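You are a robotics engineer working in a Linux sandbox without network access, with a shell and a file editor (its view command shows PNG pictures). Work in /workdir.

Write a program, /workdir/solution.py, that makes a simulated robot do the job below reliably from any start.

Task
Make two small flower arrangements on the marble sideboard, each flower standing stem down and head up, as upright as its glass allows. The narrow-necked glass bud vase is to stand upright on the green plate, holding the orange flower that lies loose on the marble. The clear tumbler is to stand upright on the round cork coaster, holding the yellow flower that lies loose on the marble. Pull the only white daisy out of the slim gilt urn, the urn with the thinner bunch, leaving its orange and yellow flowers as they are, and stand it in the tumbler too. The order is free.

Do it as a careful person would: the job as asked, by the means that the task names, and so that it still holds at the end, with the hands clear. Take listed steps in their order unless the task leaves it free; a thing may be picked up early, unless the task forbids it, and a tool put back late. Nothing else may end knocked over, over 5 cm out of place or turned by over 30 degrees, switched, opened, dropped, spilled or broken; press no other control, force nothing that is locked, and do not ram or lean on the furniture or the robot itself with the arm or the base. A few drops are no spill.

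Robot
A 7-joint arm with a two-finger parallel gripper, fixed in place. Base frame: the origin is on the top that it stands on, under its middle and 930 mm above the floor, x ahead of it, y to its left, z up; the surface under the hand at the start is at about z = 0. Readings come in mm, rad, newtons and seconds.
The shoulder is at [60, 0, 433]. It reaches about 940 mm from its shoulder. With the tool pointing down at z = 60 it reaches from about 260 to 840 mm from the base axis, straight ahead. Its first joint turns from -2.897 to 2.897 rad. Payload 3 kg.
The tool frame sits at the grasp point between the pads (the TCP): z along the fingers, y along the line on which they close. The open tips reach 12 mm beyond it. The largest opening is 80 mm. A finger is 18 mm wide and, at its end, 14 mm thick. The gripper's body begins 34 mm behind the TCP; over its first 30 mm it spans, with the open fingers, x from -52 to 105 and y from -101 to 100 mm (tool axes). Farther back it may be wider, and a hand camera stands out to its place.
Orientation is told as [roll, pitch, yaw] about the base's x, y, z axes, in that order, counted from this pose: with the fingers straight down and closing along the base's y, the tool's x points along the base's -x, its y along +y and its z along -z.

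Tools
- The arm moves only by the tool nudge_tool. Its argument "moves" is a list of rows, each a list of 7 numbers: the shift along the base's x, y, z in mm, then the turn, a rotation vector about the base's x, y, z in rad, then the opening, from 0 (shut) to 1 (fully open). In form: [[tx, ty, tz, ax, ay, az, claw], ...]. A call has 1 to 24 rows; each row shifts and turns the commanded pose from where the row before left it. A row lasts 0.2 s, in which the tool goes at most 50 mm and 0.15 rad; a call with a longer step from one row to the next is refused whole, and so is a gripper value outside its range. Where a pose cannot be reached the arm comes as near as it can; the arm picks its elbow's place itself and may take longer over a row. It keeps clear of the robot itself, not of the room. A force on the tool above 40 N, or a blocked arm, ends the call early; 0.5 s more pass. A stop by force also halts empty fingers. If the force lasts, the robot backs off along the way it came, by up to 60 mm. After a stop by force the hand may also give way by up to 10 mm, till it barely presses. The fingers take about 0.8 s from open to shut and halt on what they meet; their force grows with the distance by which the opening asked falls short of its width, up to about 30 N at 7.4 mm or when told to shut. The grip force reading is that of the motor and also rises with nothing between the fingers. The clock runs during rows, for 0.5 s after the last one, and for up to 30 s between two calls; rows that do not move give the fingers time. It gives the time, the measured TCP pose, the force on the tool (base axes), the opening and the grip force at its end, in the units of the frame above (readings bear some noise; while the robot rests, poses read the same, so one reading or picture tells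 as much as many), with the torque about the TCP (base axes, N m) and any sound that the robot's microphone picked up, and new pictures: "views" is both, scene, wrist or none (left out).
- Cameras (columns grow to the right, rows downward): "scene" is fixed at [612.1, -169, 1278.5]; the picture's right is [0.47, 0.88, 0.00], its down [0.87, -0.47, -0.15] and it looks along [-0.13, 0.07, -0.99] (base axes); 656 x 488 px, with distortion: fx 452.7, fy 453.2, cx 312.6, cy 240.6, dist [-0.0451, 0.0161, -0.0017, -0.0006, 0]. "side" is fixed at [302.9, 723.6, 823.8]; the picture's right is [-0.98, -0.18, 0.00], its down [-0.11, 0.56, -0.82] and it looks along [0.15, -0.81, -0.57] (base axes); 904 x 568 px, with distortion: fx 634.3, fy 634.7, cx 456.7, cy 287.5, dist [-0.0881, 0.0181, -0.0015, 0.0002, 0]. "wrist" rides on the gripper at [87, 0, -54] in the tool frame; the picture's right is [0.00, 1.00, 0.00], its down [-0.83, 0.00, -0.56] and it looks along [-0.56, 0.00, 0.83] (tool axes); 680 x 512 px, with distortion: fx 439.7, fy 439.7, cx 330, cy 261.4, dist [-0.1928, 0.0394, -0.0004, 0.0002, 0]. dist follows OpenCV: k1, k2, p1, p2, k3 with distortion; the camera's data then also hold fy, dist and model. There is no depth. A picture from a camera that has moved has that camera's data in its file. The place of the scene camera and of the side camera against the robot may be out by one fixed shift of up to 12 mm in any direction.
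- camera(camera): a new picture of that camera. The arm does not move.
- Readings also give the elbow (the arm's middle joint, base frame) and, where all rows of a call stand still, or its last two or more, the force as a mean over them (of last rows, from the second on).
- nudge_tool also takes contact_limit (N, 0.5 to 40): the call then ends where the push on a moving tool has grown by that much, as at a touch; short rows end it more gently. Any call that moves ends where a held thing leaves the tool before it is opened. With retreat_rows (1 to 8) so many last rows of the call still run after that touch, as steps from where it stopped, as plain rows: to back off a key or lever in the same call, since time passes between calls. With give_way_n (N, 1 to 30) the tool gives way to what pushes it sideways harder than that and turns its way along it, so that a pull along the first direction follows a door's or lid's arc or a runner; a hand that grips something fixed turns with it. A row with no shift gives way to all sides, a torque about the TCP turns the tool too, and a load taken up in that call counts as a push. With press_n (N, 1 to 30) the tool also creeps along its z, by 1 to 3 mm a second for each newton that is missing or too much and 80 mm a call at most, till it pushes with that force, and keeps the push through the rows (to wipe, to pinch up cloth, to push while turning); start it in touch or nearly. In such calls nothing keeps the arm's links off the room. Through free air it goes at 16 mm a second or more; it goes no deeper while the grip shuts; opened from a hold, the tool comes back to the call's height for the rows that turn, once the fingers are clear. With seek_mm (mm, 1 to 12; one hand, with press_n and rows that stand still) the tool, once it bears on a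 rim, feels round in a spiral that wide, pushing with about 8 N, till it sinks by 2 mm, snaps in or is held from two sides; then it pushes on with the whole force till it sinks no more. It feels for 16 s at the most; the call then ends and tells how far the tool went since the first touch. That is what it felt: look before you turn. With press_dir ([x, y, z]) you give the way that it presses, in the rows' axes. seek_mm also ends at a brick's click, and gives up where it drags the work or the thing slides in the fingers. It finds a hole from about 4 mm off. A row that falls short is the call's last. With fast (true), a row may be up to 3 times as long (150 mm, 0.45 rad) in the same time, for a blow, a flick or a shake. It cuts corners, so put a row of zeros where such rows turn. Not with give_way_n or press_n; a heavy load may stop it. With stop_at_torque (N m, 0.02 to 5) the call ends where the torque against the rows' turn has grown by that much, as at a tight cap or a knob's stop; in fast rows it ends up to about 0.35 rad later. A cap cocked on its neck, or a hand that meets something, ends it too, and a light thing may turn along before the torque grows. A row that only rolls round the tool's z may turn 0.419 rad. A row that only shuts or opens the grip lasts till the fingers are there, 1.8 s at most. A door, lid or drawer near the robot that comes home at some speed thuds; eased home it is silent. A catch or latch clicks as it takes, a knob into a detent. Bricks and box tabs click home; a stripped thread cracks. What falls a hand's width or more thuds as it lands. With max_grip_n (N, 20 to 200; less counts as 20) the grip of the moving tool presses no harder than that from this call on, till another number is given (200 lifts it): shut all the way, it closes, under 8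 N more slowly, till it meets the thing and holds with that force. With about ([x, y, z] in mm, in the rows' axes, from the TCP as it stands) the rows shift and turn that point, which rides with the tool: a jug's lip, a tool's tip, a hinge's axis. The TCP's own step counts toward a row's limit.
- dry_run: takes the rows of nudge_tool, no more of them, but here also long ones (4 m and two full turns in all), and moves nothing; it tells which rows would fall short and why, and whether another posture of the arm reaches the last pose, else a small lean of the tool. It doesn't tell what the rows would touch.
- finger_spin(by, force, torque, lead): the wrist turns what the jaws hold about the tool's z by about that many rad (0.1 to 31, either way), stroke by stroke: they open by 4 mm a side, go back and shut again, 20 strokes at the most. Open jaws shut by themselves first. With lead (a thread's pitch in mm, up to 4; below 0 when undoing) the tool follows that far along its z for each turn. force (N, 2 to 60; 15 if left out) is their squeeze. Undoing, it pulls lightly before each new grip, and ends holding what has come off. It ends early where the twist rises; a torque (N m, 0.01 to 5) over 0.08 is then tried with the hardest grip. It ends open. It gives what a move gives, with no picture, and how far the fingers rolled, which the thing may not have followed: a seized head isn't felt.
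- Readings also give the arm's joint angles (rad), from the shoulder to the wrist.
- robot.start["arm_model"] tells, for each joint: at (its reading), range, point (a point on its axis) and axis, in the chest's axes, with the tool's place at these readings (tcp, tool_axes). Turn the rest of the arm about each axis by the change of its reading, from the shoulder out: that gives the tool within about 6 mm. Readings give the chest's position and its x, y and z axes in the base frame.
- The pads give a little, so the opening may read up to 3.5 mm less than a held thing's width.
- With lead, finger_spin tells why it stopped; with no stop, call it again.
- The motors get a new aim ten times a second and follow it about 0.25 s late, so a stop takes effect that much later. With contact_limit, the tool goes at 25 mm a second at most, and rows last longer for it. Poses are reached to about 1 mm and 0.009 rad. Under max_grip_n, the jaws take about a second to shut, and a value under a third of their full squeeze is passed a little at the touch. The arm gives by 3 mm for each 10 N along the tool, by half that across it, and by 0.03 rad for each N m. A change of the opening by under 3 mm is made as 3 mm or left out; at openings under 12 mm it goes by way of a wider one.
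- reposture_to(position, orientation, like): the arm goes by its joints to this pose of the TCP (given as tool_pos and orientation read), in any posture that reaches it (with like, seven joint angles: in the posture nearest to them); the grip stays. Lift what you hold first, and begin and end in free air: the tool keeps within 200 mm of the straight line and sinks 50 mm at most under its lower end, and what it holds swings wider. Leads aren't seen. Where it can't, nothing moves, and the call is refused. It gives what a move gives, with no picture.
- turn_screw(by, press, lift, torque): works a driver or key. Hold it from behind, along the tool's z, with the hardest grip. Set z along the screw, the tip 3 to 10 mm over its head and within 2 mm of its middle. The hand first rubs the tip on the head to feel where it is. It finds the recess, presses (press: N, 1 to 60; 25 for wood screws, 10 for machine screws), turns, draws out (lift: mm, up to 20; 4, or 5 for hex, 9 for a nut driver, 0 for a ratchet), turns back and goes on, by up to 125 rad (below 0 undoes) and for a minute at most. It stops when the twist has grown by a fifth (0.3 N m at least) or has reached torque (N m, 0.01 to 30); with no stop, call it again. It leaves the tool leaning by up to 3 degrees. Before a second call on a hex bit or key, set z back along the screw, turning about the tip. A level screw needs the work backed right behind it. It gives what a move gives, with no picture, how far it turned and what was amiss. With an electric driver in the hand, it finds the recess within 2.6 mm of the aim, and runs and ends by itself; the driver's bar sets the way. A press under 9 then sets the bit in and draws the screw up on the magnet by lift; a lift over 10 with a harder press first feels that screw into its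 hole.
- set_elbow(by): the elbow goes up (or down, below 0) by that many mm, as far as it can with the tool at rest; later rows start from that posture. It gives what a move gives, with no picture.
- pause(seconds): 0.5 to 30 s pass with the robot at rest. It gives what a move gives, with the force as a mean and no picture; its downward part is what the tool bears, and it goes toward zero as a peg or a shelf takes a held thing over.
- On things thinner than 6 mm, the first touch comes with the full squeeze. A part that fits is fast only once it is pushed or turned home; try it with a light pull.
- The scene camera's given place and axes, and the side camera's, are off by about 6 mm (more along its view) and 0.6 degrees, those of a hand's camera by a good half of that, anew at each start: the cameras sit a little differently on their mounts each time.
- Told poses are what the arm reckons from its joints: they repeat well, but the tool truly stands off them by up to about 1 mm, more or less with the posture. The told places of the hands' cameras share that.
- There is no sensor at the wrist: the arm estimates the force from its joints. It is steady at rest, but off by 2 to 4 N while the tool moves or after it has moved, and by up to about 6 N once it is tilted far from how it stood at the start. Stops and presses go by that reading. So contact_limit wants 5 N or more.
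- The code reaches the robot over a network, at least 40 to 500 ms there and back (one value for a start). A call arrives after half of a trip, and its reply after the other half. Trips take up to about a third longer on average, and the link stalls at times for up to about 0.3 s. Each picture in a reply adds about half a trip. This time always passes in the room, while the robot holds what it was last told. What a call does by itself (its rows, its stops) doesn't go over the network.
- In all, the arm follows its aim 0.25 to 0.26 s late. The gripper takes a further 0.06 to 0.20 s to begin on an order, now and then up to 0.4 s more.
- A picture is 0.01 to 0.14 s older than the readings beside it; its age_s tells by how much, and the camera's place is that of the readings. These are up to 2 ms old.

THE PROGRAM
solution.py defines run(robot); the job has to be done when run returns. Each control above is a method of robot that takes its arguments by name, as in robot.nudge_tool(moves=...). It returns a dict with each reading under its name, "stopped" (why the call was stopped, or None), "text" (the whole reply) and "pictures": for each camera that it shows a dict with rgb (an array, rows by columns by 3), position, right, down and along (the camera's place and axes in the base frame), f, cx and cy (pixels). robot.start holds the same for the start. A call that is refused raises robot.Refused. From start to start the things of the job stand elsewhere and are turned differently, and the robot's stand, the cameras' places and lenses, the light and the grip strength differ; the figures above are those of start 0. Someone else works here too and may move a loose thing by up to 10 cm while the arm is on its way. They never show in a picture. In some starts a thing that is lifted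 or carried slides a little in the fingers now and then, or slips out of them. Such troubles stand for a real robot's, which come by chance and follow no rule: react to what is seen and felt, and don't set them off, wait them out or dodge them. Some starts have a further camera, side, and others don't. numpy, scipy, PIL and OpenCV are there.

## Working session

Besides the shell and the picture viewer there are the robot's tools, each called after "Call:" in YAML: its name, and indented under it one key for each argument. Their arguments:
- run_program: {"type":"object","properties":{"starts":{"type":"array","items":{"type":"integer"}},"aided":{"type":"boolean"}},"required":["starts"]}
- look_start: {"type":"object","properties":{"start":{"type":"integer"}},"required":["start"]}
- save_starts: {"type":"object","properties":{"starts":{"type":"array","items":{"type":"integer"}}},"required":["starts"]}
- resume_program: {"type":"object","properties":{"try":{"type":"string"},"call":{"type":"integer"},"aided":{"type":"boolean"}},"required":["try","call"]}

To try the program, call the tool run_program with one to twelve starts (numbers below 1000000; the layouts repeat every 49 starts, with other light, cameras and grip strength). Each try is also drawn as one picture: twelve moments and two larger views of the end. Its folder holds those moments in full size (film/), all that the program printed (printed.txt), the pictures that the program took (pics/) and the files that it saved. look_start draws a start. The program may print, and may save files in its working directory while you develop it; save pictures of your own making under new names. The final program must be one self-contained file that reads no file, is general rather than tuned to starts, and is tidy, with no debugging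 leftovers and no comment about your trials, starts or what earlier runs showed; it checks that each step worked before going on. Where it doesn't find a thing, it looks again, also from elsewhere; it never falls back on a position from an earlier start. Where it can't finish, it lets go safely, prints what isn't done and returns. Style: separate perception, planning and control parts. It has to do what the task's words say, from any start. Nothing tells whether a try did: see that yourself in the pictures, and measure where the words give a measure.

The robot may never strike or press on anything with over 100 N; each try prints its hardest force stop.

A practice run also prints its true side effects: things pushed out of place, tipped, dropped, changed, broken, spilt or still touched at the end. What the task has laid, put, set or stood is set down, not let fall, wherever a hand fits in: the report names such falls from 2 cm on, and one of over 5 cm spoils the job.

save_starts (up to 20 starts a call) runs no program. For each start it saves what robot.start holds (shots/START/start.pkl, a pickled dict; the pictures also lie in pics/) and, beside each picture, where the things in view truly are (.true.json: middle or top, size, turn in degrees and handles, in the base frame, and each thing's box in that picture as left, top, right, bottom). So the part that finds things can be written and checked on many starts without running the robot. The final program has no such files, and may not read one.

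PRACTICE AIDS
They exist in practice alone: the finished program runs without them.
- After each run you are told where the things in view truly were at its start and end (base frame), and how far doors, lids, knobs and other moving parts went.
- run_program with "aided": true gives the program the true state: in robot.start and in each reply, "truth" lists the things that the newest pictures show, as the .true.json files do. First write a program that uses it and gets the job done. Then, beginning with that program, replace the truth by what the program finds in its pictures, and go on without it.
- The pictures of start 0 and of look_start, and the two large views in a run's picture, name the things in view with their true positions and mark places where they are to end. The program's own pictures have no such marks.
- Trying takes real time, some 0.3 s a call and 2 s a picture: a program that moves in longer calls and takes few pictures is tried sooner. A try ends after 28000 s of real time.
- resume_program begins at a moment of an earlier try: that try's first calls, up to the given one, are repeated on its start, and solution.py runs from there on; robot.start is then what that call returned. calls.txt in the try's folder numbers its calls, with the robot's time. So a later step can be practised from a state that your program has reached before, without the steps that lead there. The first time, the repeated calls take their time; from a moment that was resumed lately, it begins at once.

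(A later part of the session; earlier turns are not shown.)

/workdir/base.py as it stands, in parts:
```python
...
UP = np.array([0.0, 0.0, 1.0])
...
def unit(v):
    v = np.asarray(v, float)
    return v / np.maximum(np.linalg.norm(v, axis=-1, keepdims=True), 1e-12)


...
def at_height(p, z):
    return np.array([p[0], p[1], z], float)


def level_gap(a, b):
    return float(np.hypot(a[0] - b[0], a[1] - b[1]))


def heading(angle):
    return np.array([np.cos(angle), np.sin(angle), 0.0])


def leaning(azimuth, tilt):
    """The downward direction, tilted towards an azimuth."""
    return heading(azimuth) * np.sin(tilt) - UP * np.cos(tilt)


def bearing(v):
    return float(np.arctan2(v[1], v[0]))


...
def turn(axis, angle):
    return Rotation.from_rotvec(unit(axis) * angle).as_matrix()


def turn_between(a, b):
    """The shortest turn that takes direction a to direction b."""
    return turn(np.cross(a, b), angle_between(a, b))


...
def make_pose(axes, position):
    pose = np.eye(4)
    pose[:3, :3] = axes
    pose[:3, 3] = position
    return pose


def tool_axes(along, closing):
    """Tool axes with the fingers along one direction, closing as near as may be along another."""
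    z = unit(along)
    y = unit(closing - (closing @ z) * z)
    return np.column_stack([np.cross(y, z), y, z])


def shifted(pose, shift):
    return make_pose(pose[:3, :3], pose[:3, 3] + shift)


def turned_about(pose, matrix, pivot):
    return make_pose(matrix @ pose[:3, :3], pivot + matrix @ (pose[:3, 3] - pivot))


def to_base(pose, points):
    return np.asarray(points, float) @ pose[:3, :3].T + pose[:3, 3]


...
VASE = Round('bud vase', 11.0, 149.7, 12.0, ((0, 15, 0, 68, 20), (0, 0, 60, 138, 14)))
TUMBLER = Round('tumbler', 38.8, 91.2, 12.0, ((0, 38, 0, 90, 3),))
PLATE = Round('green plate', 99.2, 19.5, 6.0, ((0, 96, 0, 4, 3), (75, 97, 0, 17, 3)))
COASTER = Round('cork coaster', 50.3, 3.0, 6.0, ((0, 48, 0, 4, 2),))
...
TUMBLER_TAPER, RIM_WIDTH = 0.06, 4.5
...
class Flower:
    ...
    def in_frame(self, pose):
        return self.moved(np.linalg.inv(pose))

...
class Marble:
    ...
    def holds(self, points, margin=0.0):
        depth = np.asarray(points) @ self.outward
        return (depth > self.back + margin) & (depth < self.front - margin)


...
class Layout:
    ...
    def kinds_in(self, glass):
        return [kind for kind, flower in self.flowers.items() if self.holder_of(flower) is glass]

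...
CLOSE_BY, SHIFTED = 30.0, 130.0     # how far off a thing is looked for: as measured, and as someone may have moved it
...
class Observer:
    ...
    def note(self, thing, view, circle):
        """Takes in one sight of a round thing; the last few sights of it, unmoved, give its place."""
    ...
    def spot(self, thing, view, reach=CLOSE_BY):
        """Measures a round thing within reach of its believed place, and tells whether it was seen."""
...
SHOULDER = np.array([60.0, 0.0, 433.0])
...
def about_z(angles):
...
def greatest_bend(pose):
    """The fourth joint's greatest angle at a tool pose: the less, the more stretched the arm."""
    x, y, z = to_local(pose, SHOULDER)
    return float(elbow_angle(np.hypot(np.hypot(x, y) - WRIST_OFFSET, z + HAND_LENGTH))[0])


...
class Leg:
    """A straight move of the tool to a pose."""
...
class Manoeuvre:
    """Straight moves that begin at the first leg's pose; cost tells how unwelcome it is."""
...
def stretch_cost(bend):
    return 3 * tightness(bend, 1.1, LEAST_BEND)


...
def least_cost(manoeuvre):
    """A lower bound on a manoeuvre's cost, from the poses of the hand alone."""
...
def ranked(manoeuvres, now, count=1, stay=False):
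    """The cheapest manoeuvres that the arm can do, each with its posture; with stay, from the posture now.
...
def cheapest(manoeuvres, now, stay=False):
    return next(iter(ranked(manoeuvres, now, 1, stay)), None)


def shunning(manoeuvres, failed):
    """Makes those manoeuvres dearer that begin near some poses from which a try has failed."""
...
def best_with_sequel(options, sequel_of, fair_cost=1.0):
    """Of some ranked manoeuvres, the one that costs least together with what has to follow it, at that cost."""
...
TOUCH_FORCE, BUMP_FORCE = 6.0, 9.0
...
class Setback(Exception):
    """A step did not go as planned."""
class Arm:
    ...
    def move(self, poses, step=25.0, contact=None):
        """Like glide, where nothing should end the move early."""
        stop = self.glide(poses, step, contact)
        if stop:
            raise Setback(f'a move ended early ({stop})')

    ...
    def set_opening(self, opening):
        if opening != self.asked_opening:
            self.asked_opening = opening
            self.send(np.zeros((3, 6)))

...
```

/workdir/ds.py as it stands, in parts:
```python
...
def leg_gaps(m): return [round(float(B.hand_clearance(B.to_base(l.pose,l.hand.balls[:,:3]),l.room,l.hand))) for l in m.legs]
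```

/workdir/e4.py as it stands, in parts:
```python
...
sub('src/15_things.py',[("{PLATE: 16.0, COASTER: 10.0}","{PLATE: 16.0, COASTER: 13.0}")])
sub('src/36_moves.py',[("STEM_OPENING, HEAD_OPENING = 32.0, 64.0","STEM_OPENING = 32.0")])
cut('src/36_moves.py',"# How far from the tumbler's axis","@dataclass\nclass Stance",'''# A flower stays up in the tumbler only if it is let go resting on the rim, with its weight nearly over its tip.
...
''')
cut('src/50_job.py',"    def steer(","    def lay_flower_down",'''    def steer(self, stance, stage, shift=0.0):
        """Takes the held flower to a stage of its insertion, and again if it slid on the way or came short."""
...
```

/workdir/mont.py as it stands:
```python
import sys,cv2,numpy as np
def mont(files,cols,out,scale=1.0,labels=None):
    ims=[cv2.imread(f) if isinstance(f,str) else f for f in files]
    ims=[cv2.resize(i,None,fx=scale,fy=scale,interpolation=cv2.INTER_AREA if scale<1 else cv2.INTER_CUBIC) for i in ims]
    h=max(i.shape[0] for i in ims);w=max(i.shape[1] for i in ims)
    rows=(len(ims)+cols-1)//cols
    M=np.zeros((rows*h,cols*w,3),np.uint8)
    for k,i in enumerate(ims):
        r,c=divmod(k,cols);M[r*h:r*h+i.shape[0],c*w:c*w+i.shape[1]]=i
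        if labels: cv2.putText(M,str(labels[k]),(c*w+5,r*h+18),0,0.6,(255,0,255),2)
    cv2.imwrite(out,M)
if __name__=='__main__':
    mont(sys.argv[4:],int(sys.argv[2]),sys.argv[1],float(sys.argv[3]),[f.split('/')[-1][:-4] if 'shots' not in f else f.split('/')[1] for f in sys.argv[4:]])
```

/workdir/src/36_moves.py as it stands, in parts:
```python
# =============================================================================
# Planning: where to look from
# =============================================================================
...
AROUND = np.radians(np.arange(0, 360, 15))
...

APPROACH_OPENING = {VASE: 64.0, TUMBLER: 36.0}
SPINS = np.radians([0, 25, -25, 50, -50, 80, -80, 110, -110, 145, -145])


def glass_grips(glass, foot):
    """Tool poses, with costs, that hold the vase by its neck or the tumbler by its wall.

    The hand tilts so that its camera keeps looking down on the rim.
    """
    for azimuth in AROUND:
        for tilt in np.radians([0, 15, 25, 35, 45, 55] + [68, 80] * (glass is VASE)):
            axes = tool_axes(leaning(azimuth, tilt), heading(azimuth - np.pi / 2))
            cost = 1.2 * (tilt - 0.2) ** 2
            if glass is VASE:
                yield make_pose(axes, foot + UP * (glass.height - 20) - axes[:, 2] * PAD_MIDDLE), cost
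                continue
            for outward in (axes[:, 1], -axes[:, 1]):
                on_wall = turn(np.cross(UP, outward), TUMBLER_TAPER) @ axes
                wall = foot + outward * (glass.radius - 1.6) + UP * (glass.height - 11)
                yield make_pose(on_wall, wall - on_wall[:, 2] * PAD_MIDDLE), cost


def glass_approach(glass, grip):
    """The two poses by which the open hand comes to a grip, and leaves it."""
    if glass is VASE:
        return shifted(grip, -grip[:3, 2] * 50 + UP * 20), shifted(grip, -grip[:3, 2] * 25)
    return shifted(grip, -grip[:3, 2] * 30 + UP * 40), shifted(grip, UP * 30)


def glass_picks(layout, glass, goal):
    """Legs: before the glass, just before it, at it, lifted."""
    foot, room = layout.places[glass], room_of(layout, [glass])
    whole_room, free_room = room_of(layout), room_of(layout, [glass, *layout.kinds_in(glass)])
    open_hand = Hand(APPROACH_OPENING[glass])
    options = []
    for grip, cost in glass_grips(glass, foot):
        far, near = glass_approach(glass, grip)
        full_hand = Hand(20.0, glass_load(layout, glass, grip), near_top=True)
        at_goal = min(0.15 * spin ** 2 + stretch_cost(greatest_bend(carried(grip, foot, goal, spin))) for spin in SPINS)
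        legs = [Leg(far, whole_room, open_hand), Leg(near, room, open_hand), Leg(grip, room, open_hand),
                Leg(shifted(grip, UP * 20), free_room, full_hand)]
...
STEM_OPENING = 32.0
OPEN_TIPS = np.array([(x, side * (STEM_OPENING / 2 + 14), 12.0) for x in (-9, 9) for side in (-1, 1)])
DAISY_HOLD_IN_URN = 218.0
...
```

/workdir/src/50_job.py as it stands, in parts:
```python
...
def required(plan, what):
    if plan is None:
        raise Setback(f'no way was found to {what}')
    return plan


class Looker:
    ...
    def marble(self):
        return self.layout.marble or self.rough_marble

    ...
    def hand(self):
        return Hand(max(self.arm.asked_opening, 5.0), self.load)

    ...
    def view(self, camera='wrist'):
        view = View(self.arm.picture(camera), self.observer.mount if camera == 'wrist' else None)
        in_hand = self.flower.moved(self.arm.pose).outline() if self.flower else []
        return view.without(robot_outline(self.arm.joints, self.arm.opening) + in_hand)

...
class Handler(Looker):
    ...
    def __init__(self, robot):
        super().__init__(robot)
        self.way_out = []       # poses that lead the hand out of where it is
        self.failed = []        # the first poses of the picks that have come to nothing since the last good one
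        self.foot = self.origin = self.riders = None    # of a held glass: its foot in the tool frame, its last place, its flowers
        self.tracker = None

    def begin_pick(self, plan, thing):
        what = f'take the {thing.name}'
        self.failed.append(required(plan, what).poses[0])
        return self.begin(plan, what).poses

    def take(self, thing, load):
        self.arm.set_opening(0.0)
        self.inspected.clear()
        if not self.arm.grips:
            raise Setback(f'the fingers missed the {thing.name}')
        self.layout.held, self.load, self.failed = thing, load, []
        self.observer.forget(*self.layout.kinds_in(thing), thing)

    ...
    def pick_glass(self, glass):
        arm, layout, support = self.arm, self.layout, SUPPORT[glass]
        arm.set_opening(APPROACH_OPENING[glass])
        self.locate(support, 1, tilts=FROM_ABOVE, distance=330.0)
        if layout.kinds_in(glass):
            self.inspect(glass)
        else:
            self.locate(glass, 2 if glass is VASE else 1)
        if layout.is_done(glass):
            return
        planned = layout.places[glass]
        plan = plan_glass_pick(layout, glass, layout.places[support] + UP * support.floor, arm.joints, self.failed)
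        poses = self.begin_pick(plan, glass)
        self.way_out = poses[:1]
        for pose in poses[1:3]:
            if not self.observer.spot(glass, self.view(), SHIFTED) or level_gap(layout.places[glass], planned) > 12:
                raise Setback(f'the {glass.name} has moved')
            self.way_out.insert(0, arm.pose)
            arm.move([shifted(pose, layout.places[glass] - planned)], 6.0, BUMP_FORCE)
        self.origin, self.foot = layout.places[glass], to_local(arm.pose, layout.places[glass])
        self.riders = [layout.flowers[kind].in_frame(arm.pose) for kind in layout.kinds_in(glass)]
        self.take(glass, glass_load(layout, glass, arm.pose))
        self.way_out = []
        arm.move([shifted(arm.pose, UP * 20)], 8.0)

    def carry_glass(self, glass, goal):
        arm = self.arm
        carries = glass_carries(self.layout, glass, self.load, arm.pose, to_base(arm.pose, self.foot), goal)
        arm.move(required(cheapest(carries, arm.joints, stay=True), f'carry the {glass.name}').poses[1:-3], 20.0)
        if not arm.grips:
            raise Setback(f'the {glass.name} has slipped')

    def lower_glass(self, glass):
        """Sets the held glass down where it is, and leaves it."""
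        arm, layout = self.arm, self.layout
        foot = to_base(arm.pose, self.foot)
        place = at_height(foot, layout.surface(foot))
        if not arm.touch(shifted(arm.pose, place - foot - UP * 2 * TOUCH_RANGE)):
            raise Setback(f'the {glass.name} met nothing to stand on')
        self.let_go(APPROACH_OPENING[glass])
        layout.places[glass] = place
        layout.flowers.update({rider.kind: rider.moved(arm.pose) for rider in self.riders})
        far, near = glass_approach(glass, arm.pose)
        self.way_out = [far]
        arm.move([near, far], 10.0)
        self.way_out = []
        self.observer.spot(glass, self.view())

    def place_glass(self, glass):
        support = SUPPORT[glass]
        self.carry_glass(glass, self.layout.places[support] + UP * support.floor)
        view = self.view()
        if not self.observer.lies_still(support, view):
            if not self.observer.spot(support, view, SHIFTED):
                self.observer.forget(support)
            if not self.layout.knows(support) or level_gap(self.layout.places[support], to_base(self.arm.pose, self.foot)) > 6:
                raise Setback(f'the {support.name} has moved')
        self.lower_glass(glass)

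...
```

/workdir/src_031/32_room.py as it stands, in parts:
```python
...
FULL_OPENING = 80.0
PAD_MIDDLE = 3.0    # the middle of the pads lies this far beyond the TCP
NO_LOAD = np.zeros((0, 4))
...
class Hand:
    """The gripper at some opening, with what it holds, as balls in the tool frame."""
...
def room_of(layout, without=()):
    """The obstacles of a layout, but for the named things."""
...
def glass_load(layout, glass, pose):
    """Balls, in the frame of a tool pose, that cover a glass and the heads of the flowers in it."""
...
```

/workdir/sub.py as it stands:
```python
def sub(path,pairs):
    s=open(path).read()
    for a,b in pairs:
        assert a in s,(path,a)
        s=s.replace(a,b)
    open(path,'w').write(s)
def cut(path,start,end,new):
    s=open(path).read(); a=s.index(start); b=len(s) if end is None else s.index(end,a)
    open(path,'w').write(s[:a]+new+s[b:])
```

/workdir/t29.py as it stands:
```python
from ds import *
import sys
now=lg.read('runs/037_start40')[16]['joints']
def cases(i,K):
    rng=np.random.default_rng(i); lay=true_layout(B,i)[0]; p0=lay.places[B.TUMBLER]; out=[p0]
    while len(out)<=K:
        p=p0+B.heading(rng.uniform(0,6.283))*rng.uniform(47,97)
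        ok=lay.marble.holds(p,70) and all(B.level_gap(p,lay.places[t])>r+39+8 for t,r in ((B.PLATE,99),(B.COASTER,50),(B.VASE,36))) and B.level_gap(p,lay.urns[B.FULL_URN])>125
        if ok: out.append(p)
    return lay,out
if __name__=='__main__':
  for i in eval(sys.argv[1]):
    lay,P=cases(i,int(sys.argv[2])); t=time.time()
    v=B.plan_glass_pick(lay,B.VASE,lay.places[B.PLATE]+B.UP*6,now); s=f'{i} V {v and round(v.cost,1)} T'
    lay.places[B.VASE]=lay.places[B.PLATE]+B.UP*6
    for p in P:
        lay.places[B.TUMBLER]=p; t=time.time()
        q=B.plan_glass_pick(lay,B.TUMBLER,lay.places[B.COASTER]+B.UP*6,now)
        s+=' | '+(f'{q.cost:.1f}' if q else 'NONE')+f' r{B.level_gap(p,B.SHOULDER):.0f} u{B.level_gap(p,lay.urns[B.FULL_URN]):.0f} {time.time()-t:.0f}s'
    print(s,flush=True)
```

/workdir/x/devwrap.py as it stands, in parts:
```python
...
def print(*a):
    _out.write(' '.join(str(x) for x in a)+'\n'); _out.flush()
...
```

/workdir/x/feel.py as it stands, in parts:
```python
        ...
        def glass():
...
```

Call:
run_program:
  starts: [9,21,45]
  aided: true

```text
start 9: the program ran to its end; ended at 92 s after 53 calls; force stops 0; side effects: none; picture: runs/038_start9/film.png
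truly, at the start (base frame, mm): spare silk marigold middle [328.0, -351.0, 13.0], turned 135.0 degrees; bud vase top [149.0, -462.0, 12.0], turned 144.0 degrees; bud vase middle [149.0, -462.0, 75.0], turned 144.0 degrees; side plate top [523.0, -445.0, 6.0], turned -76.0 degrees; tumbler middle [598.0, -676.0, 46.0], turned 84.0 degrees; coaster top [361.0, -597.0, 6.0], turned -134.0 degrees; silk daisy middle [3.0, -335.0, 319.0], turned 135.0 degrees; tumbler top [598.0, -676.0, 12.0], turned 84.0 degrees; spare silk marigold middle [243.0, -266.0, 13.0], turned 135.0 degrees; silk marigold middle [92.0, -364.0, 289.0], turned 135.0 degrees; silk marigold middle [51.0, -303.0, 278.0], turned 135.0 degrees; silk marigold middle [83.0, -402.0, 288.0], turned 135.0 degrees; silk marigold middle [69.0, -322.0, 251.0], turned 135.0 degrees
truly, at the end (base frame, mm): spare silk marigold middle [328.0, -351.0, 13.0], turned 135.0 degrees; bud vase top [149.0, -462.0, 12.0], turned 144.0 degrees; bud vase middle [149.0, -462.0, 75.0], turned 144.0 degrees; side plate top [523.0, -445.0, 6.0], turned -76.0 degrees; tumbler middle [591.0, -671.0, 46.0], turned 82.0 degrees; coaster top [361.0, -597.0, 6.0], turned -134.0 degrees; silk daisy middle [3.0, -335.0, 319.0], turned 135.0 degrees; tumbler top [591.0, -671.0, 12.0], turned 82.0 degrees; spare silk marigold middle [243.0, -266.0, 13.0], turned 135.0 degrees; coaster middle [361.0, -597.0, 3.0], turned -134.0 degrees; side plate middle [523.0, -445.0, 10.0], turned -76.0 degrees; silver drawer middle [478.0, -583.0, -116.0], slid to 0.0 (shut 0.0, open 400.0); silk marigold middle [659.0, -783.0, 251.0], turned 135.0 degrees; silk daisy middle [614.0, -818.0, 253.0], turned 135.0 degrees; silk marigold middle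 [636.0, -790.0, 275.0], turned 135.0 degrees; drawer key middle [619.0, -428.0, -88.0], turned to -0.0 degrees (shut 0.0, open 90.0)
truly, parts that move: crystal drop turns from -50 (shut) to 50 (open) degrees: 0 at the start, 0 to 0 on the way, 0 at the end; silver drawer slides from 0 (shut) to 400 (open) mm: 0 at the start, 0 to 0 on the way, 0 at the end; drawer key turns from 0 (shut) to 90 (open) degrees: -0 at the start, -0 to -0 on the way, -0 at the end

start 21: the program ran to its end; ended at 89 s after 50 calls; force stops 0; side effects: none; picture: runs/038_start21/film.png
truly, at the start (base frame, mm): spare silk marigold middle [328.0, -351.0, 13.0], turned 135.0 degrees; bud vase top [317.0, -642.0, 12.0], turned 33.0 degrees; bud vase middle [317.0, -642.0, 75.0], turned 33.0 degrees; side plate top [619.0, -600.0, 6.0], turned -21.0 degrees; tumbler middle [429.0, -767.0, 46.0], turned -24.0 degrees; coaster top [383.0, -458.0, 6.0], turned -134.0 degrees; silk daisy middle [3.0, -335.0, 319.0], turned 135.0 degrees; tumbler top [428.0, -767.0, 12.0], turned -24.0 degrees; spare silk marigold middle [243.0, -266.0, 13.0], turned 135.0 degrees
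truly, at the end (base frame, mm): spare silk marigold middle [328.0, -351.0, 13.0], turned 135.0 degrees; bud vase top [317.0, -642.0, 12.0], turned 33.0 degrees; bud vase middle [317.0, -642.0, 75.0], turned 33.0 degrees; side plate top [619.0, -600.0, 6.0], turned -21.0 degrees; tumbler middle [429.0, -764.0, 46.0], turned -21.0 degrees; coaster top [383.0, -458.0, 6.0], turned -134.0 degrees; silk daisy middle [3.0, -335.0, 319.0], turned 135.0 degrees; tumbler top [429.0, -764.0, 12.0], turned -21.0 degrees; spare silk marigold middle [243.0, -266.0, 13.0], turned 135.0 degrees; side plate middle [619.0, -600.0, 10.0], turned -21.0 degrees; silver drawer middle [478.0, -583.0, -116.0], slid to 0.0 (shut 0.0, open 400.0); coaster middle [383.0, -458.0, 3.0], turned -134.0 degrees; silk daisy middle [614.0, -818.0, 253.0], turned 135.0 degrees; silk marigold middle [565.0, -870.0, 254.0], turned 135.0 degrees; silk marigold middle [659.0, -783.0, 251.0], turned 135.0 degrees; silk marigold middle [636.0, -790.0, 275.0], turned 135.0 degrees
truly, parts that move: silver drawer slides from 0 (shut) to 400 (open) mm: 0 at the start, 0 to 0 on the way, 0 at the end

start 45: the program ran to its end; ended at 69 s after 50 calls; force stops 0; side effects: none; picture: runs/038_start45/film.png
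truly, at the start (base frame, mm): spare silk marigold middle [480.0, -16.0, 13.0], turned 180.0 degrees; bud vase top [497.0, -192.0, 12.0], turned 118.0 degrees; bud vase middle [497.0, -192.0, 75.0], turned 118.0 degrees; side plate top [833.0, 71.0, 6.0], turned -93.0 degrees; tumbler middle [895.0, -219.0, 46.0], turned -48.0 degrees; coaster top [664.0, -183.0, 6.0], turned 90.0 degrees; silk daisy middle [238.0, -235.0, 319.0], turned -180.0 degrees; tumbler top [895.0, -219.0, 12.0], turned -48.0 degrees; spare silk marigold middle [360.0, -16.0, 13.0], turned 180.0 degrees; silk marigold middle [323.0, -192.0, 289.0], turned -180.0 degrees; silk marigold middle [343.0, -226.0, 288.0], turned 180.0 degrees; silk marigold middle [195.0, -233.0, 287.0], turned -180.0 degrees; silk marigold middle [353.0, -293.0, 282.0], turned -180.0 degrees; silk marigold middle [331.0, -332.0, 285.0], turned 180.0 degrees; silk marigold middle [277.0, -357.0, 288.0], turned 180.0 degrees; silk marigold middle [218.0, -334.0, 283.0], turned -180.0 degrees
truly, at the end (base frame, mm): spare silk marigold middle [480.0, -16.0, 13.0], turned 180.0 degrees; bud vase top [497.0, -192.0, 12.0], turned 118.0 degrees; bud vase middle [497.0, -192.0, 75.0], turned 118.0 degrees; side plate top [833.0, 71.0, 6.0], turned -93.0 degrees; tumbler middle [885.0, -214.0, 46.0], turned -46.0 degrees; coaster top [664.0, -183.0, 6.0], turned 90.0 degrees; silk daisy middle [238.0, -235.0, 319.0], turned -180.0 degrees; tumbler top [885.0, -214.0, 12.0], turned -46.0 degrees; spare silk marigold middle [360.0, -16.0, 13.0], turned 180.0 degrees; coaster middle [664.0, -183.0, 3.0], turned 90.0 degrees; silk daisy middle [1012.0, -145.0, 253.0], turned -180.0 degrees; silk marigold middle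 [1015.0, -216.0, 254.0], turned 180.0 degrees; silver drawer middle [750.0, -74.0, -116.0], slid to 0.0 (shut 0.0, open 400.0); silk marigold middle [1019.0, -88.0, 251.0], turned -180.0 degrees; side plate middle [833.0, 71.0, 10.0], turned -93.0 degrees; silk marigold middle [1008.0, -109.0, 275.0], turned -180.0 degrees
truly, parts that move: silver drawer slides from 0 (shut) to 400 (open) mm: 0 at the start, 0 to 0 on the way, 0 at the end
```

```bash
cd /workdir && grep -h -E "^#|spot tumbler|Trace|Error|^[0-9]" runs/038_*/dev.txt | cut -c1-170; python3 -c "
from mont import *
import glob
f=sorted(glob.glob('runs/038_start9/pics/*wrist*.png')); print(len(f))
g=sorted(glob.glob('runs/038_start45/pics/*wrist*.png'))
mont([f[-9],f[-8],f[-3],g[-9],g[-8],g[-3]],3,'o.png',0.8)"
```

```text
      spot tumbler False [ 409.9 -751.4    0. ] err [-19.1  15.6]
      spot tumbler True [ 436.6 -765.6    0. ] err [7.6 1.4]
      spot tumbler True [ 429.  -767.1    0. ] err [-0.  -0.1]
      spot tumbler True [ 429.3 -765.7    0. ] err [0.3 1.3]
      spot tumbler True [ 429.3 -765.8    0. ] err [0.3 1.2]
3.0345228326673026 [-0.6  1.3 -0.6  1.4  1.1  0.1  1.3]
      spot tumbler True [ 429.3 -765.7    0. ] err [0.3 1.3]
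# hooked [ 417.1 -702.2   64.7] [1.4, -0.1, 1.6] [([428.0, -766.0, 46.0], 0)]
# pull 0 [ 415.9 -695.1   63.6] [1.3, -0.1, -1.3] [([428.0, -762.0, 49.0], 5)]
# pull 1 [ 414.7 -688.2   64.1] [-0.9, 1.0, 0.5] [([427.0, -759.0, 50.0], 9)]
# pull 2 [ 413.5 -681.3   64.1] [-0.4, -0.2, -1.1] [([427.0, -755.0, 52.0], 12)]
# pull 3 [ 412.5 -674.4   63.3] [1.2, -1.1, -0.5] [([426.0, -751.0, 53.0], 16)]
# pull 4 [ 411.2 -668.2   63.7] [2.8, 0.0, -0.1] [([426.0, -748.0, 54.0], 19)]
# back [ 415.  -687.3   63.8] [0.0, 0.6, -0.7] [([428.0, -758.0, 50.0], 9)]
# up [ 415.  -687.3  102.7] [0.6, 1.3, -3.2] [([429.0, -764.0, 46.0], 0)]
      spot tumbler False [ 887.6 -218.5    0. ] err [-7.4  0.5]
      spot tumbler True [ 893.5 -219.6    0. ] err [-1.5 -0.6]
      spot tumbler True [ 895.2 -219.     0. ] err [ 0.2 -0. ]
      spot tumbler True [ 895.  -219.2    0. ] err [ 0.  -0.2]
0.6700706679563422 [ 0.1  1.2 -0.4  1.4  0.2  0.  -1.3]
      spot tumbler True [ 895.  -219.2    0. ] err [-0.  -0.2]
# hooked [ 838.7 -187.2   64. ] [0.9, 0.1, 1.9] [([895.0, -219.0, 46.0], 0)]
# pull 0 [ 833.1 -183.5   63.4] [-0.5, -1.9, -1.0] [([891.0, -217.0, 48.0], 4)]
# pull 1 [ 827.  -180.3   63.3] [2.0, -2.5, -0.6] [([888.0, -216.0, 50.0], 8)]
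# pull 2 [ 821.1 -176.3   63.8] [1.1, -1.1, 0.3] [([886.0, -214.0, 52.0], 12)]
# pull 3 [ 814.7 -172.2   63.5] [0.4, -0.8, 0.3] [([882.0, -211.0, 53.0], 16)]
# pull 4 [ 809.2 -168.8   63.4] [0.5, -0.9, -0.4] [([880.0, -210.0, 54.0], 19)]
# back [ 826.2 -179.5   63.5] [2.0, 0.6, -0.7] [([888.0, -215.0, 50.0], 8)]
# up [ 825.6 -179.3  102.7] [1.2, 0.4, -2.0] [([885.0, -214.0, 46.0], 0)]
      spot tumbler False [ 601.8 -678.1    0. ] err [ 3.8 -2.1]
      spot tumbler True [ 595.3 -675.6    0. ] err [-2.7  0.4]
      spot tumbler True [ 597.4 -675.5    0. ] err [-0.6  0.5]
      spot tumbler True [ 597.4 -675.5    0. ] err [-0.6  0.5]
1.4774999338499772 [-0.8  1.1 -0.   1.3  1.1  0.2  0.3]
      spot tumbler True [ 597.3 -675.2    0. ] err [-0.7  0.8]
# hooked [ 545.2 -637.5   64.1] [-0.3, -0.8, 3.9] [([598.0, -676.0, 46.0], 1)]
# pull 0 [ 540.1 -632.9   63. ] [0.3, -2.5, 1.8] [([595.0, -673.0, 49.0], 5)]
# pull 1 [ 534.3 -628.6   62.4] [2.0, -2.6, 0.8] [([592.0, -671.0, 51.0], 9)]
# pull 2 [ 528.1 -624.1   62. ] [1.3, -1.7, 1.1] [([589.0, -669.0, 52.0], 13)]
# pull 3 [ 522.9 -619.9   62.5] [1.3, -1.4, 1.7] [([586.0, -667.0, 53.0], 16)]
# pull 4 [ 517.3 -615.4   62.6] [0.6, -2.2, 1.8] [([583.0, -664.0, 55.0], 20)]
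# back [ 533.5 -628.    62.9] [0.9, -1.6, 0.1] [([591.0, -671.0, 51.0], 9)]
# up [ 533.4 -627.9  102.2] [-0.1, 0.2, -1.0] [([591.0, -671.0, 46.0], 0)]
15
```

View /workdir/o.png

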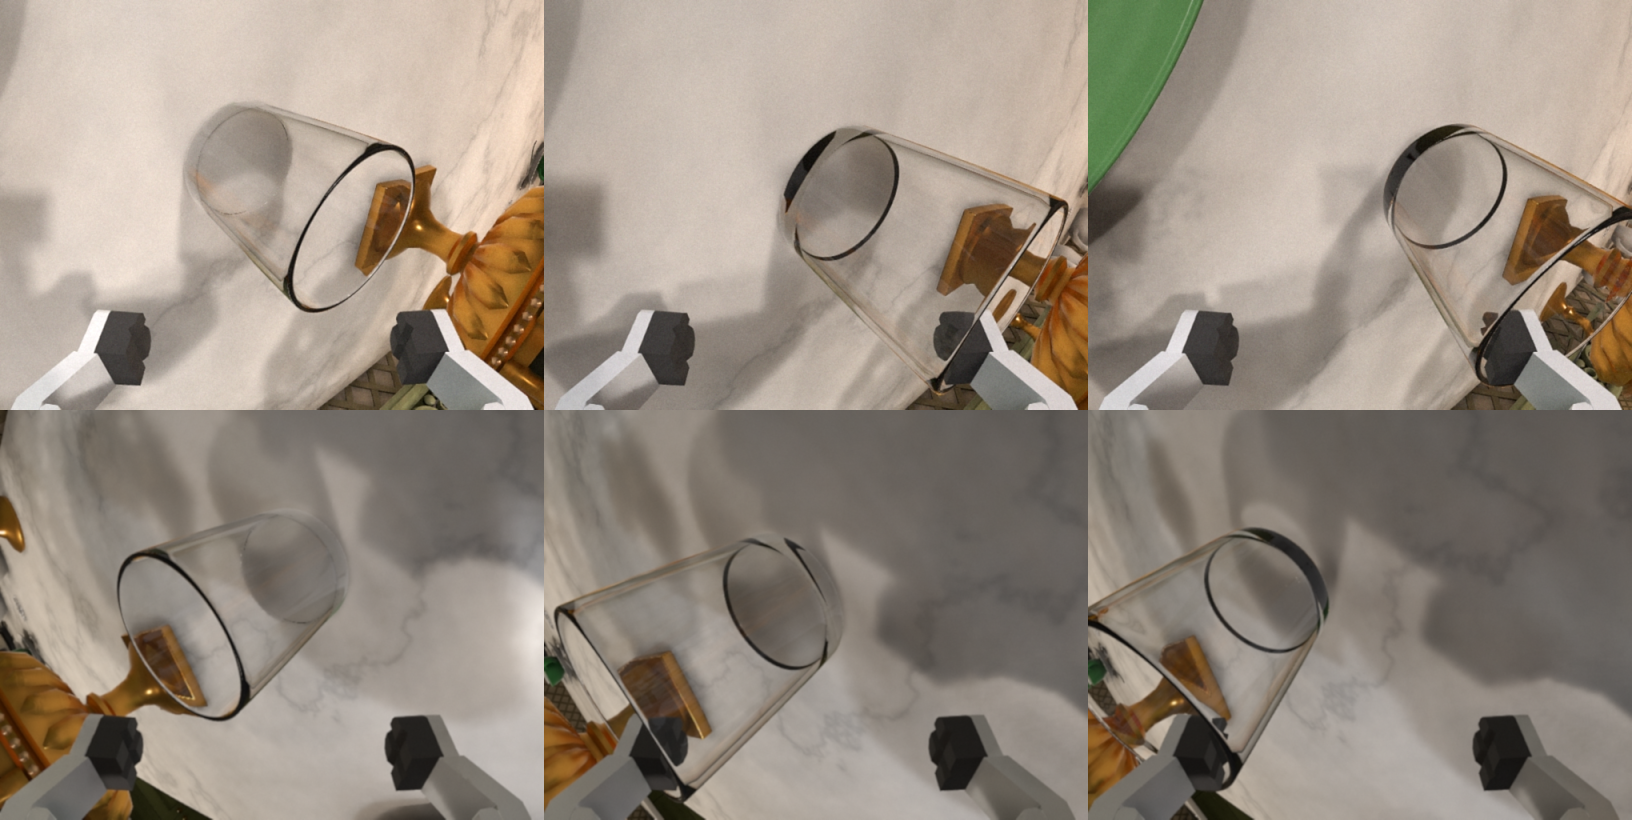

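```bash
cd /workdir && cat > e.py <<'EOF'
from sub import *
cut('src/36_moves.py','APPROACH_OPENING = {','# =============================================================================\n# Planning: moving a flower','''APPROACH_OPENING = {VASE: 64.0, TUMBLER: 36.0}
SPINS = np.radians([0, 25, -25, 50, -50, 80, -80, 110, -110, 145, -145])
HOOK_DEPTH, HOOK_PULL = 16.0, 22.0      # how far a finger reaches past the tumbler's rim, and then draws it


@dataclass
class Grip:
    """The poses by which the open hand comes to shut on a glass, and the one in which it would hold it upright."""
    poses: list
    opening: float
    upright: np.ndarray
    cost: float


def glass_approach(glass, grip):
    """The two poses by which the open hand comes to a grip, and leaves it."""
    if glass is VASE:
        return shifted(grip, -grip[:3, 2] * 50 + UP * 20), shifted(grip, -grip[:3, 2] * 25)
    return shifted(grip, -grip[:3, 2] * 30 + UP * 40), shifted(grip, UP * 30)


def on_wall(foot, axes, outward):
    """The tool pose, near some axes, that holds the tumbler's wall on one side."""
    axes = turn(np.cross(UP, outward), TUMBLER_TAPER) @ axes
    return make_pose(axes, foot + outward * (TUMBLER.radius - 1.6) + UP * (TUMBLER.height - 11) - axes[:, 2] * PAD_MIDDLE)


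def plain_grips(glass, foot):
    """Grips on the vase's neck or the tumbler's wall. The hand tilts so that its camera keeps looking down on the rim."""
    for azimuth, tilt in product(AROUND, np.radians([0, 15, 25, 35, 45, 55] + [68, 80] * (glass is VASE))):
        axes = tool_axes(leaning(azimuth, tilt), heading(azimuth - np.pi / 2))
        on_neck = make_pose(axes, foot + UP * (glass.height - 20) - axes[:, 2] * PAD_MIDDLE)
        for pose in [on_neck] if glass is VASE else [on_wall(foot, axes, side * axes[:, 1]) for side in (1, -1)]:
            yield Grip([*glass_approach(glass, pose), pose], APPROACH_OPENING[glass], pose, 1.2 * (tilt - 0.2) ** 2)


def hooking_grips(foot):
    """Grips on a far-off tumbler: a finger of the wide open hand hooks the near rim and tips the glass into the hand."""
    for aside, tilt, side in product(np.radians([0, 12, -12, 24, -24]), np.radians([38, 44]), (1, -1)):
        azimuth = bearing(foot - SHOULDER) + aside
        away, along = heading(azimuth), leaning(azimuth, tilt)
        axes = tool_axes(along, away * side)
        rim = foot + UP * TUMBLER.height - away * (TUMBLER.radius - 3.0)
        hook = make_pose(axes, rim - axes[:, 1] * side * FULL_OPENING / 2 + along * (HOOK_DEPTH - TIP_REACH))
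        poses = [shifted(hook, shift) for shift in (UP * 60 - away * 25, UP * 35, 0.0, -away * HOOK_PULL)]
        yield Grip(poses, FULL_OPENING, on_wall(foot, tool_axes(-UP, away * side), -away), 4.0)


def glass_picks(layout, glass, goal):
    """Legs: those of a grip, and the glass lifted."""
    foot, contents = layout.places[glass], layout.kinds_in(glass)
    whole_room, room, free_room = room_of(layout), room_of(layout, [glass]), room_of(layout, [glass, *contents])
    options = []
    for grip in [*plain_grips(glass, foot), *(hooking_grips(foot) if glass is TUMBLER and not contents else ())]:
        open_hand, full_hand = Hand(grip.opening), Hand(20.0, glass_load(layout, glass, grip.upright), near_top=True)
        at_goal = min(0.15 * spin ** 2 + stretch_cost(greatest_bend(carried(grip.upright, foot, goal, spin))) for spin in SPINS)
        legs = [Leg(pose, room if k else whole_room, open_hand) for k, pose in enumerate(grip.poses)]
        options.append(Manoeuvre(legs + [Leg(shifted(grip.poses[-1], UP * 20), free_room, full_hand)], grip.cost + at_goal / 2, grip))
    return options


def carried(pose, foot, place, spin):
    """The tool's pose once the foot of the glass that it holds is at a place, spun about the upright."""
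    return shifted(turned_about(pose, about_z(spin), foot), place - foot)


def glass_carries(layout, glass, held, load, pose, goal):
    """Ways to carry a glass upright to a goal, no higher than need be; held is its frame in the tool frame.

    Some first draw it back, from afar or from under a bunch.
    The last four legs: over the goal, set down, and two by which the open hand leaves.
    """
    carrying, setting, leaving = Hand(20.0, load, near_top=True), Hand(20.0), Hand(APPROACH_OPENING[glass])
    aloft = [glass, *layout.kinds_in(glass)]
    room, low_room = room_of(layout, aloft), room_of(layout, [*aloft, PLATE, COASTER])
    axis, foot = (pose @ held)[:3, 2:].T
    upright, across = turned_about(pose, turn_between(axis, UP), foot), unit(np.cross(goal - foot, UP))
    options = []
    for spin in SPINS:
        down = carried(upright, foot, goal, spin)
        far, near = glass_approach(glass, down)
        ending = [Leg(down, room, setting), Leg(near, room, leaving), Leg(far, room, leaving)]
        if not np.isfinite(least_cost(Manoeuvre(ending))):
            continue
        for height, detour, drawn in product((40.0, 80.0, 125.0, 185.0), (0, 70, -70, 140, -140), (0, 50, 170)):
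            start, end = at_height(foot - heading(bearing(pose[:3, 2])) * drawn, height), at_height(goal, height)
            middle = (start + end) / 2 + across * detour
            route = [start, (start + middle) / 2, middle, (middle + end) / 2, end]
            legs = [Leg(carried(upright, foot, place, spin * k / 4), room if drawn and not k else low_room, carrying)
                    for k, place in enumerate(route)]
            cost = 0.15 * spin ** 2 + (height - 40) / 25 + (abs(detour) + drawn) / 150 + 5 * (not layout.marble.holds(middle, 60))
            options.append(Manoeuvre([Leg(pose, low_room, setting)] + legs + ending, cost))
    return options


def held_frame(grip, foot):
    """The frame of a glass in that of the tool that holds it."""
    return np.linalg.inv(shifted(grip.upright, -foot))


def plan_glass_pick(layout, glass, goal, now, failed=()):
    """The pick from which a glass can best be carried to a goal."""
    def carry(pick):
        held, load = held_frame(pick.note, layout.places[glass]), glass_load(layout, glass, pick.note.upright)
        return cheapest(glass_carries(layout, glass, held, load, pick.poses[-1], goal), pick.last_joints, stay=True)
    return best_with_sequel(ranked(shunning(glass_picks(layout, glass, goal), failed), now, 16), carry)


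''')
sub('src/36_moves.py',[('side * (STEM_OPENING / 2 + 14), 12.0)','side * (STEM_OPENING / 2 + 14), TIP_REACH)')])
sub('src/32_room.py',[('PAD_MIDDLE = 3.0    # the middle of the pads lies this far beyond the TCP','PAD_MIDDLE, TIP_REACH = 3.0, 12.0   # how far beyond the TCP the middles and the ends of the pads lie')])
cut('src/50_job.py',"        planned = layout.places[glass]\n        plan = plan_glass_pick","    def lower_glass(",'''        planned = layout.places[glass]
        pick = plan_glass_pick(layout, glass, layout.places[support] + UP * support.floor, arm.joints, self.failed)
        self.way_out, grip = self.begin_pick(pick, glass)[:1], pick.note
        arm.set_opening(grip.opening)
        for stretch in (grip.poses[1:2], grip.poses[2:]):
            if not self.observer.spot(glass, self.view(), SHIFTED) or level_gap(layout.places[glass], planned) > 12:
                raise Setback(f'the {glass.name} has moved')
            self.way_out.insert(0, arm.pose)
            arm.move([shifted(pose, layout.places[glass] - planned) for pose in stretch], 6.0, BUMP_FORCE)
        self.origin, self.glass_frame = layout.places[glass], held_frame(grip, planned)
        self.riders = [layout.flowers[kind].in_frame(arm.pose) for kind in layout.kinds_in(glass)]
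        self.take(glass, glass_load(layout, glass, shifted(grip.upright, self.origin - planned)))
        self.way_out = []
        arm.move([shifted(arm.pose, UP * 20)], 8.0)

    def carry_glass(self, glass, goal):
        arm = self.arm
        carries = glass_carries(self.layout, glass, self.glass_frame, self.load, arm.pose, goal)
        arm.move(required(cheapest(carries, arm.joints, stay=True), f'carry the {glass.name}').poses[1:-3], 20.0)
        if not arm.grips:
            raise Setback(f'the {glass.name} has slipped')

''')
sub('src/50_job.py',[
("        self.foot = self.origin = self.riders = None    # of a held glass: its foot in the tool frame, its last place, its flowers\n        self.tracker = None\n",
"""        self.glass_frame = self.riders = None   # a held glass and the flowers in it, in the tool frame
        self.origin = self.tracker = None       # where a held glass stood; what follows a held flower

    @property
    def foot(self):
        \"\"\"Where the foot of the held glass is.\"\"\"
        return (self.arm.pose @ self.glass_frame)[:3, 3]
"""),
("""        arm, layout = self.arm, self.layout
        foot = to_base(arm.pose, self.foot)
""","""        arm, layout, foot = self.arm, self.layout, self.foot
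"""),
("to_base(self.arm.pose, self.foot)) > 6","self.foot) > 6"),
])
EOF
python3 e.py && ./build.sh && export OMP_NUM_THREADS=1; (timeout 570 python3 t29.py "range(0,25)" 5 > f1.txt & timeout 570 python3 t29.py "range(25,49)" 5 > f2.txt; wait); cat f1.txt f2.txt | tr '|' '\n' | awk '/ r[0-9]/{r=substr($2,2)+0; if (r>868 || $1=="NONE" || $1>4) print r,$3,$1,$4}' | sort -n | tr '\n' ';'; cut -c1-30 f1.txt f2.txt | awk '{print $1,$3,$6}' | tr '\n' ';'
```

```text
815 u160 4.2 1s;822 u151 6.5 2s;832 u143 7.6 7s;838 u136 8.0 5s;840 u137 9.4 3s;842 u167 4.7 0s;846 u138 NONE 0s;853 u133 8.5 4s;860 u142 NONE 0s;862 u139 8.3 5s;862 u235 5.5 1s;863 u162 4.6 1s;866 u130 9.8 5s;867 u158 5.9 1s;867 u223 4.8 1s;867 u239 6.0 1s;870 u176 2.7 0s;870 u228 5.3 0s;871 u141 8.3 2s;871 u250 2.9 0s;873 u225 4.5 1s;873 u234 4.0 0s;873 u286 4.9 1s;873 u326 6.2 0s;874 u194 4.9 0s;875 u270 4.8 1s;876 u184 7.0 1s;877 u154 7.7 2s;879 u186 6.8 1s;880 u263 5.8 1s;883 u234 6.8 1s;884 u219 5.5 0s;886 u248 6.2 0s;887 u137 7.1 0s;887 u212 6.2 0s;887 u212 6.3 0s;887 u215 7.0 0s;887 u239 6.2 0s;888 u189 7.7 0s;888 u251 7.4 0s;890 u333 8.5 1s;891 u287 7.1 1s;892 u203 7.4 0s;893 u274 16.5 1s;894 u218 6.5 1s;896 u257 9.2 1s;896 u261 11.9 0s;896 u271 10.2 1s;897 u190 9.5 1s;897 u202 7.0 0s;899 u235 10.2 0s;901 u126 9.8 0s;901 u199 8.7 0s;901 u201 NONE 0s;901 u218 NONE 0s;905 u203 9.2 0s;905 u215 7.6 0s;905 u223 11.0 0s;905 u251 12.2 0s;906 u203 10.3 0s;907 u162 15.4 0s;908 u200 8.6 0s;908 u203 8.4 1s;909 u249 NONE 0s;911 u192 10.4 0s;912 u171 10.3 1s;912 u228 NONE 0s;913 u185 9.7 0s;914 u178 NONE 0s;915 u182 10.4 0s;916 u212 12.1 0s;916 u214 12.0 0s;918 u199 NONE 0s;922 u126 16.9 0s;922 u178 13.4 0s;924 u222 NONE 0s;925 u172 NONE 0s;925 u184 NONE 0s;925 u222 NONE 0s;926 u253 NONE 0s;927 u170 NONE 0s;928 u139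 NONE 0s;928 u205 NONE 0s;931 u176 NONE 0s;932 u178 NONE 0s;935 u153 NONE 0s;938 u128 NONE 0s;938 u138 NONE 0s;939 u152 NONE 0s;948 u129 NONE 0s;957 u154 NONE 0s;959 u139 NONE 0s;961 u136 NONE 0s;0 1.0 2.4;1 0.5 1.7;2 0.7 0.3;3 2.1 2.6;4 1.6 1.2;5 1.5 0.8;6 0.2 0.1;7 2.1 0.5;8 0.7 1.1;9 2.0 2.1;10 0.2 0.5;11 0.3 0.6;12 0.7 0.2;13 1.3 0.3;14 0.8 0.6;15 0.4 1.9;16 0.7 1.6;17 0.2 0.7;18 0.4 0.5;19 1.3 2.7;20 0.2 0.3;21 1.1 0.9;22 1.8 0.2;23 0.8 0.7;24 2.7 0.2;25 0.8 1.3;26 2.4 0.5;27 0.8 0.3;28 1.7 3.5;29 0.6 2.4;30 0.3 0.5;31 0.3 0.3;32 0.5 2.4;33 1.8 1.9;34 0.8 0.8;35 0.3 0.3;36 0.2 0.2;37 0.9 2.1;38 2.6 0.2;39 2.1 0.2;40 0.6 2.5;41 2.0 5.5;42 0.7 1.8;43 0.2 1.1;44 0.3 0.4;45 0.8 2.3;46 0.5 1.0;47 1.5 6.0;48 2.1 3.3;
```

```bash
cd /workdir && cat > t30.py <<'EOF'
from t29 import *
for r in (915,920,925,930):
    foot=np.array([60.+r,0,0]); print(r,[round(min(B.greatest_bend(p) for p in g.poses),2) for g in B.hooking_grips(foot)][:8])
for i,r0 in ((1,901),(16,901),(0,909),(47,912),(48,914),(30,918),(29,893),(37,907),(4,846),(4,860)):
    lay,P=cases(i,5); p=min(P,key=lambda p:abs(B.level_gap(p,B.SHOULDER)-r0)); lay.places[B.TUMBLER]=p; goal=lay.places[B.COASTER]+B.UP*6
    q0=B.plan_glass_pick(lay,B.TUMBLER,goal,now)
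    lay.places[B.VASE]=lay.places[B.PLATE]+B.UP*6
    opts=[o for o in B.glass_picks(lay,B.TUMBLER,goal) if len(o.legs)==5]
    R=B.ranked(opts,now,16); q=B.plan_glass_pick(lay,B.TUMBLER,goal,now)
    print(i,r0,'before vase',q0 and round(q0.cost,1),'after',q and round(q.cost,1),'picks',[round(float(r.cost),1) for r in R][:6],'gaps',[min(leg_gaps(o)) for o in opts][:12:2])
EOF
python3 t30.py
```

```text
915 [0.89, 0.89, 0.85, 0.85, 0.86, 0.86, 0.83, 0.83]
920 [0.82, 0.82, 0.78, 0.78, 0.78, 0.78, 0.75, 0.75]
925 [0.74, 0.74, 0.68, 0.68, 0.69, 0.69, 0.64, 0.64]
930 [0.62, 0.62, 0.47, 0.47, 0.47, 0.47, 0.47, 0.47]
1 901 before vase 9.2 after None picks [] gaps [-14, -15, 7, -1, 3, -1]
16 901 before vase 8.4 after None picks [] gaps [-10, -11, 5, -1, 11, -1]
0 909 before vase None after None picks [] gaps [21, 14, 21, 14, 21, 14]
47 912 before vase None after None picks [] gaps [21, 14, 21, 14, 21, 14]
48 914 before vase None after None picks [] gaps [21, 14, 21, 14, 21, 14]
30 918 before vase 9.7 after None picks [] gaps [13, 3, 20, 14, 15, 6]
29 893 before vase 6.8 after 16.5 picks [11.7, 11.7] gaps [9, -1, 12, 0, 12, -1]
37 907 before vase 10.9 after 15.4 picks [13.3, 13.9] gaps [21, 14, 21, 14, 21, 14]
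4 846 before vase None after None picks [6.4, 6.9, 7.5, 7.6, 7.8, 8.0] gaps [13, 8, 9, 14, 12, 1]
4 860 before vase None after None picks [6.7, 7.4, 7.5, 7.8, 7.9, 8.6] gaps [11, 10, 6, 13, 15, 6]
```

```bash
cd /workdir && cat > t31.py <<'EOF'
from t29 import *
for i in eval(sys.argv[1]):
    lay,P=cases(i,int(sys.argv[2])); s=''
    for p in P:
        lay.places[B.TUMBLER]=p; t=time.time()
        q=B.plan_glass_pick(lay,B.TUMBLER,lay.places[B.COASTER]+B.UP*6,now)
        s+=' | '+(f'{q.cost:.1f}' if q else 'NONE')+f' r{B.level_gap(p,B.SHOULDER):.0f} u{B.level_gap(p,lay.urns[B.FULL_URN]):.0f} {i}'
    lay.places[B.TUMBLER]=lay.places[B.COASTER]+B.UP*6
    v=B.plan_glass_pick(lay,B.VASE,lay.places[B.PLATE]+B.UP*6,now); print(f'{i} V {v and round(v.cost,1)} T'+s,flush=True)
EOF
export OMP_NUM_THREADS=1; (timeout 570 python3 t31.py "range(0,25)" 5 > o1.txt & timeout 570 python3 t31.py "range(25,49)" 5 > o2.txt; wait); cat o1.txt o2.txt | tr '|' '\n' | awk '/ r[0-9]/{r=substr($2,2)+0; if ((r>868 || $1=="NONE" || $1>4) && r<932) print r,$3,$1,"#"$4}' | sort -n | tr '\n' ';'; echo; cut -c1-30 o1.txt o2.txt | awk '{print $1,$3,$6}' | tr '\n' ';'
```

```text
815 u160 4.3 #25;822 u151 5.9 #33;832 u143 7.7 #25;838 u136 7.8 #34;840 u137 9.0 #40;842 u167 5.1 #4;846 u138 NONE #4;851 u293 4.4 #21;853 u133 8.5 #13;860 u142 NONE #4;862 u139 8.3 #3;863 u162 4.2 #20;866 u130 9.8 #3;867 u158 4.8 #8;867 u223 5.0 #3;867 u239 6.0 #47;870 u176 2.7 #19;870 u228 2.2 #16;871 u141 8.3 #33;871 u250 2.9 #38;873 u225 2.3 #44;873 u234 3.0 #14;873 u286 4.9 #39;873 u326 6.2 #18;874 u194 4.4 #37;875 u270 4.9 #23;876 u184 7.0 #13;877 u154 7.7 #42;879 u186 6.1 #10;880 u263 5.5 #46;883 u234 5.5 #18;884 u219 5.5 #38;886 u248 6.0 #23;887 u137 6.9 #20;887 u212 5.5 #7;887 u212 5.7 #27;887 u215 6.1 #28;887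 u239 6.2 #23;888 u189 6.7 #1;888 u251 8.1 #17;890 u333 NONE #21;891 u287 10.2 #21;892 u203 6.8 #10;893 u274 6.8 #29;894 u218 6.2 #7;896 u257 9.1 #10;896 u261 6.9 #29;896 u271 10.2 #45;897 u190 9.5 #0;897 u202 6.3 #46;899 u235 7.2 #9;901 u126 9.8 #8;901 u199 6.6 #46;901 u201 9.2 #1;901 u218 8.4 #16;905 u203 6.9 #35;905 u215 7.6 #21;905 u223 11.0 #26;905 u251 12.2 #45;906 u203 7.8 #27;907 u162 10.9 #37;908 u200 7.5 #14;908 u203 7.8 #7;909 u249 NONE #0;911 u192 7.9 #28;912 u171 9.5 #8;912 u228 NONE #47;913 u185 7.8 #35;914 u178 NONE #48;915 u182 8.3 #14;916 u212 10.9 #15;916 u214 11.0 #18;918 u199 9.7 #30;922 u126 17.0 #32;922 u178 11.6 #14;924 u222 NONE #15;925 u172 14.1 #9;925 u184 11.0 #9;925 u222 NONE #32;926 u253 NONE #21;927 u170 18.3 #41;928 u139 NONE #37;928 u205 NONE #5;931 u176 NONE #41;
0 1.0 2.6;1 0.5 0.9;2 0.7 0.3;3 2.5 2.6;4 1.6 1.2;5 1.5 0.6;6 0.2 0.1;7 2.1 0.5;8 0.7 1.1;9 2.0 1.2;10 0.2 0.6;11 0.3 0.2;12 1.9 0.2;13 1.3 0.3;14 0.8 0.6;15 0.6 2.0;16 0.7 1.1;17 0.2 1.1;18 0.4 0.6;19 1.3 2.7;20 0.2 0.3;21 1.1 4.4;22 1.8 0.2;23 0.9 0.6;24 3.6 0.2;25 1.2 1.5;26 2.4 0.5;27 0.8 0.3;28 1.7 1.5;29 0.6 1.1;30 0.3 0.5;31 0.3 0.8;32 0.5 2.3;33 1.8 1.9;34 0.8 0.8;35 0.3 0.3;36 0.2 0.2;37 0.9 2.1;38 2.6 0.2;39 2.1 0.2;40 0.6 2.8;41 2.3 1.3;42 0.7 2.0;43 0.2 0.9;44 0.3 0.4;45 1.5 2.3;46 0.5 0.7;47 3.1 6.0;48 2.1 3.3;
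```

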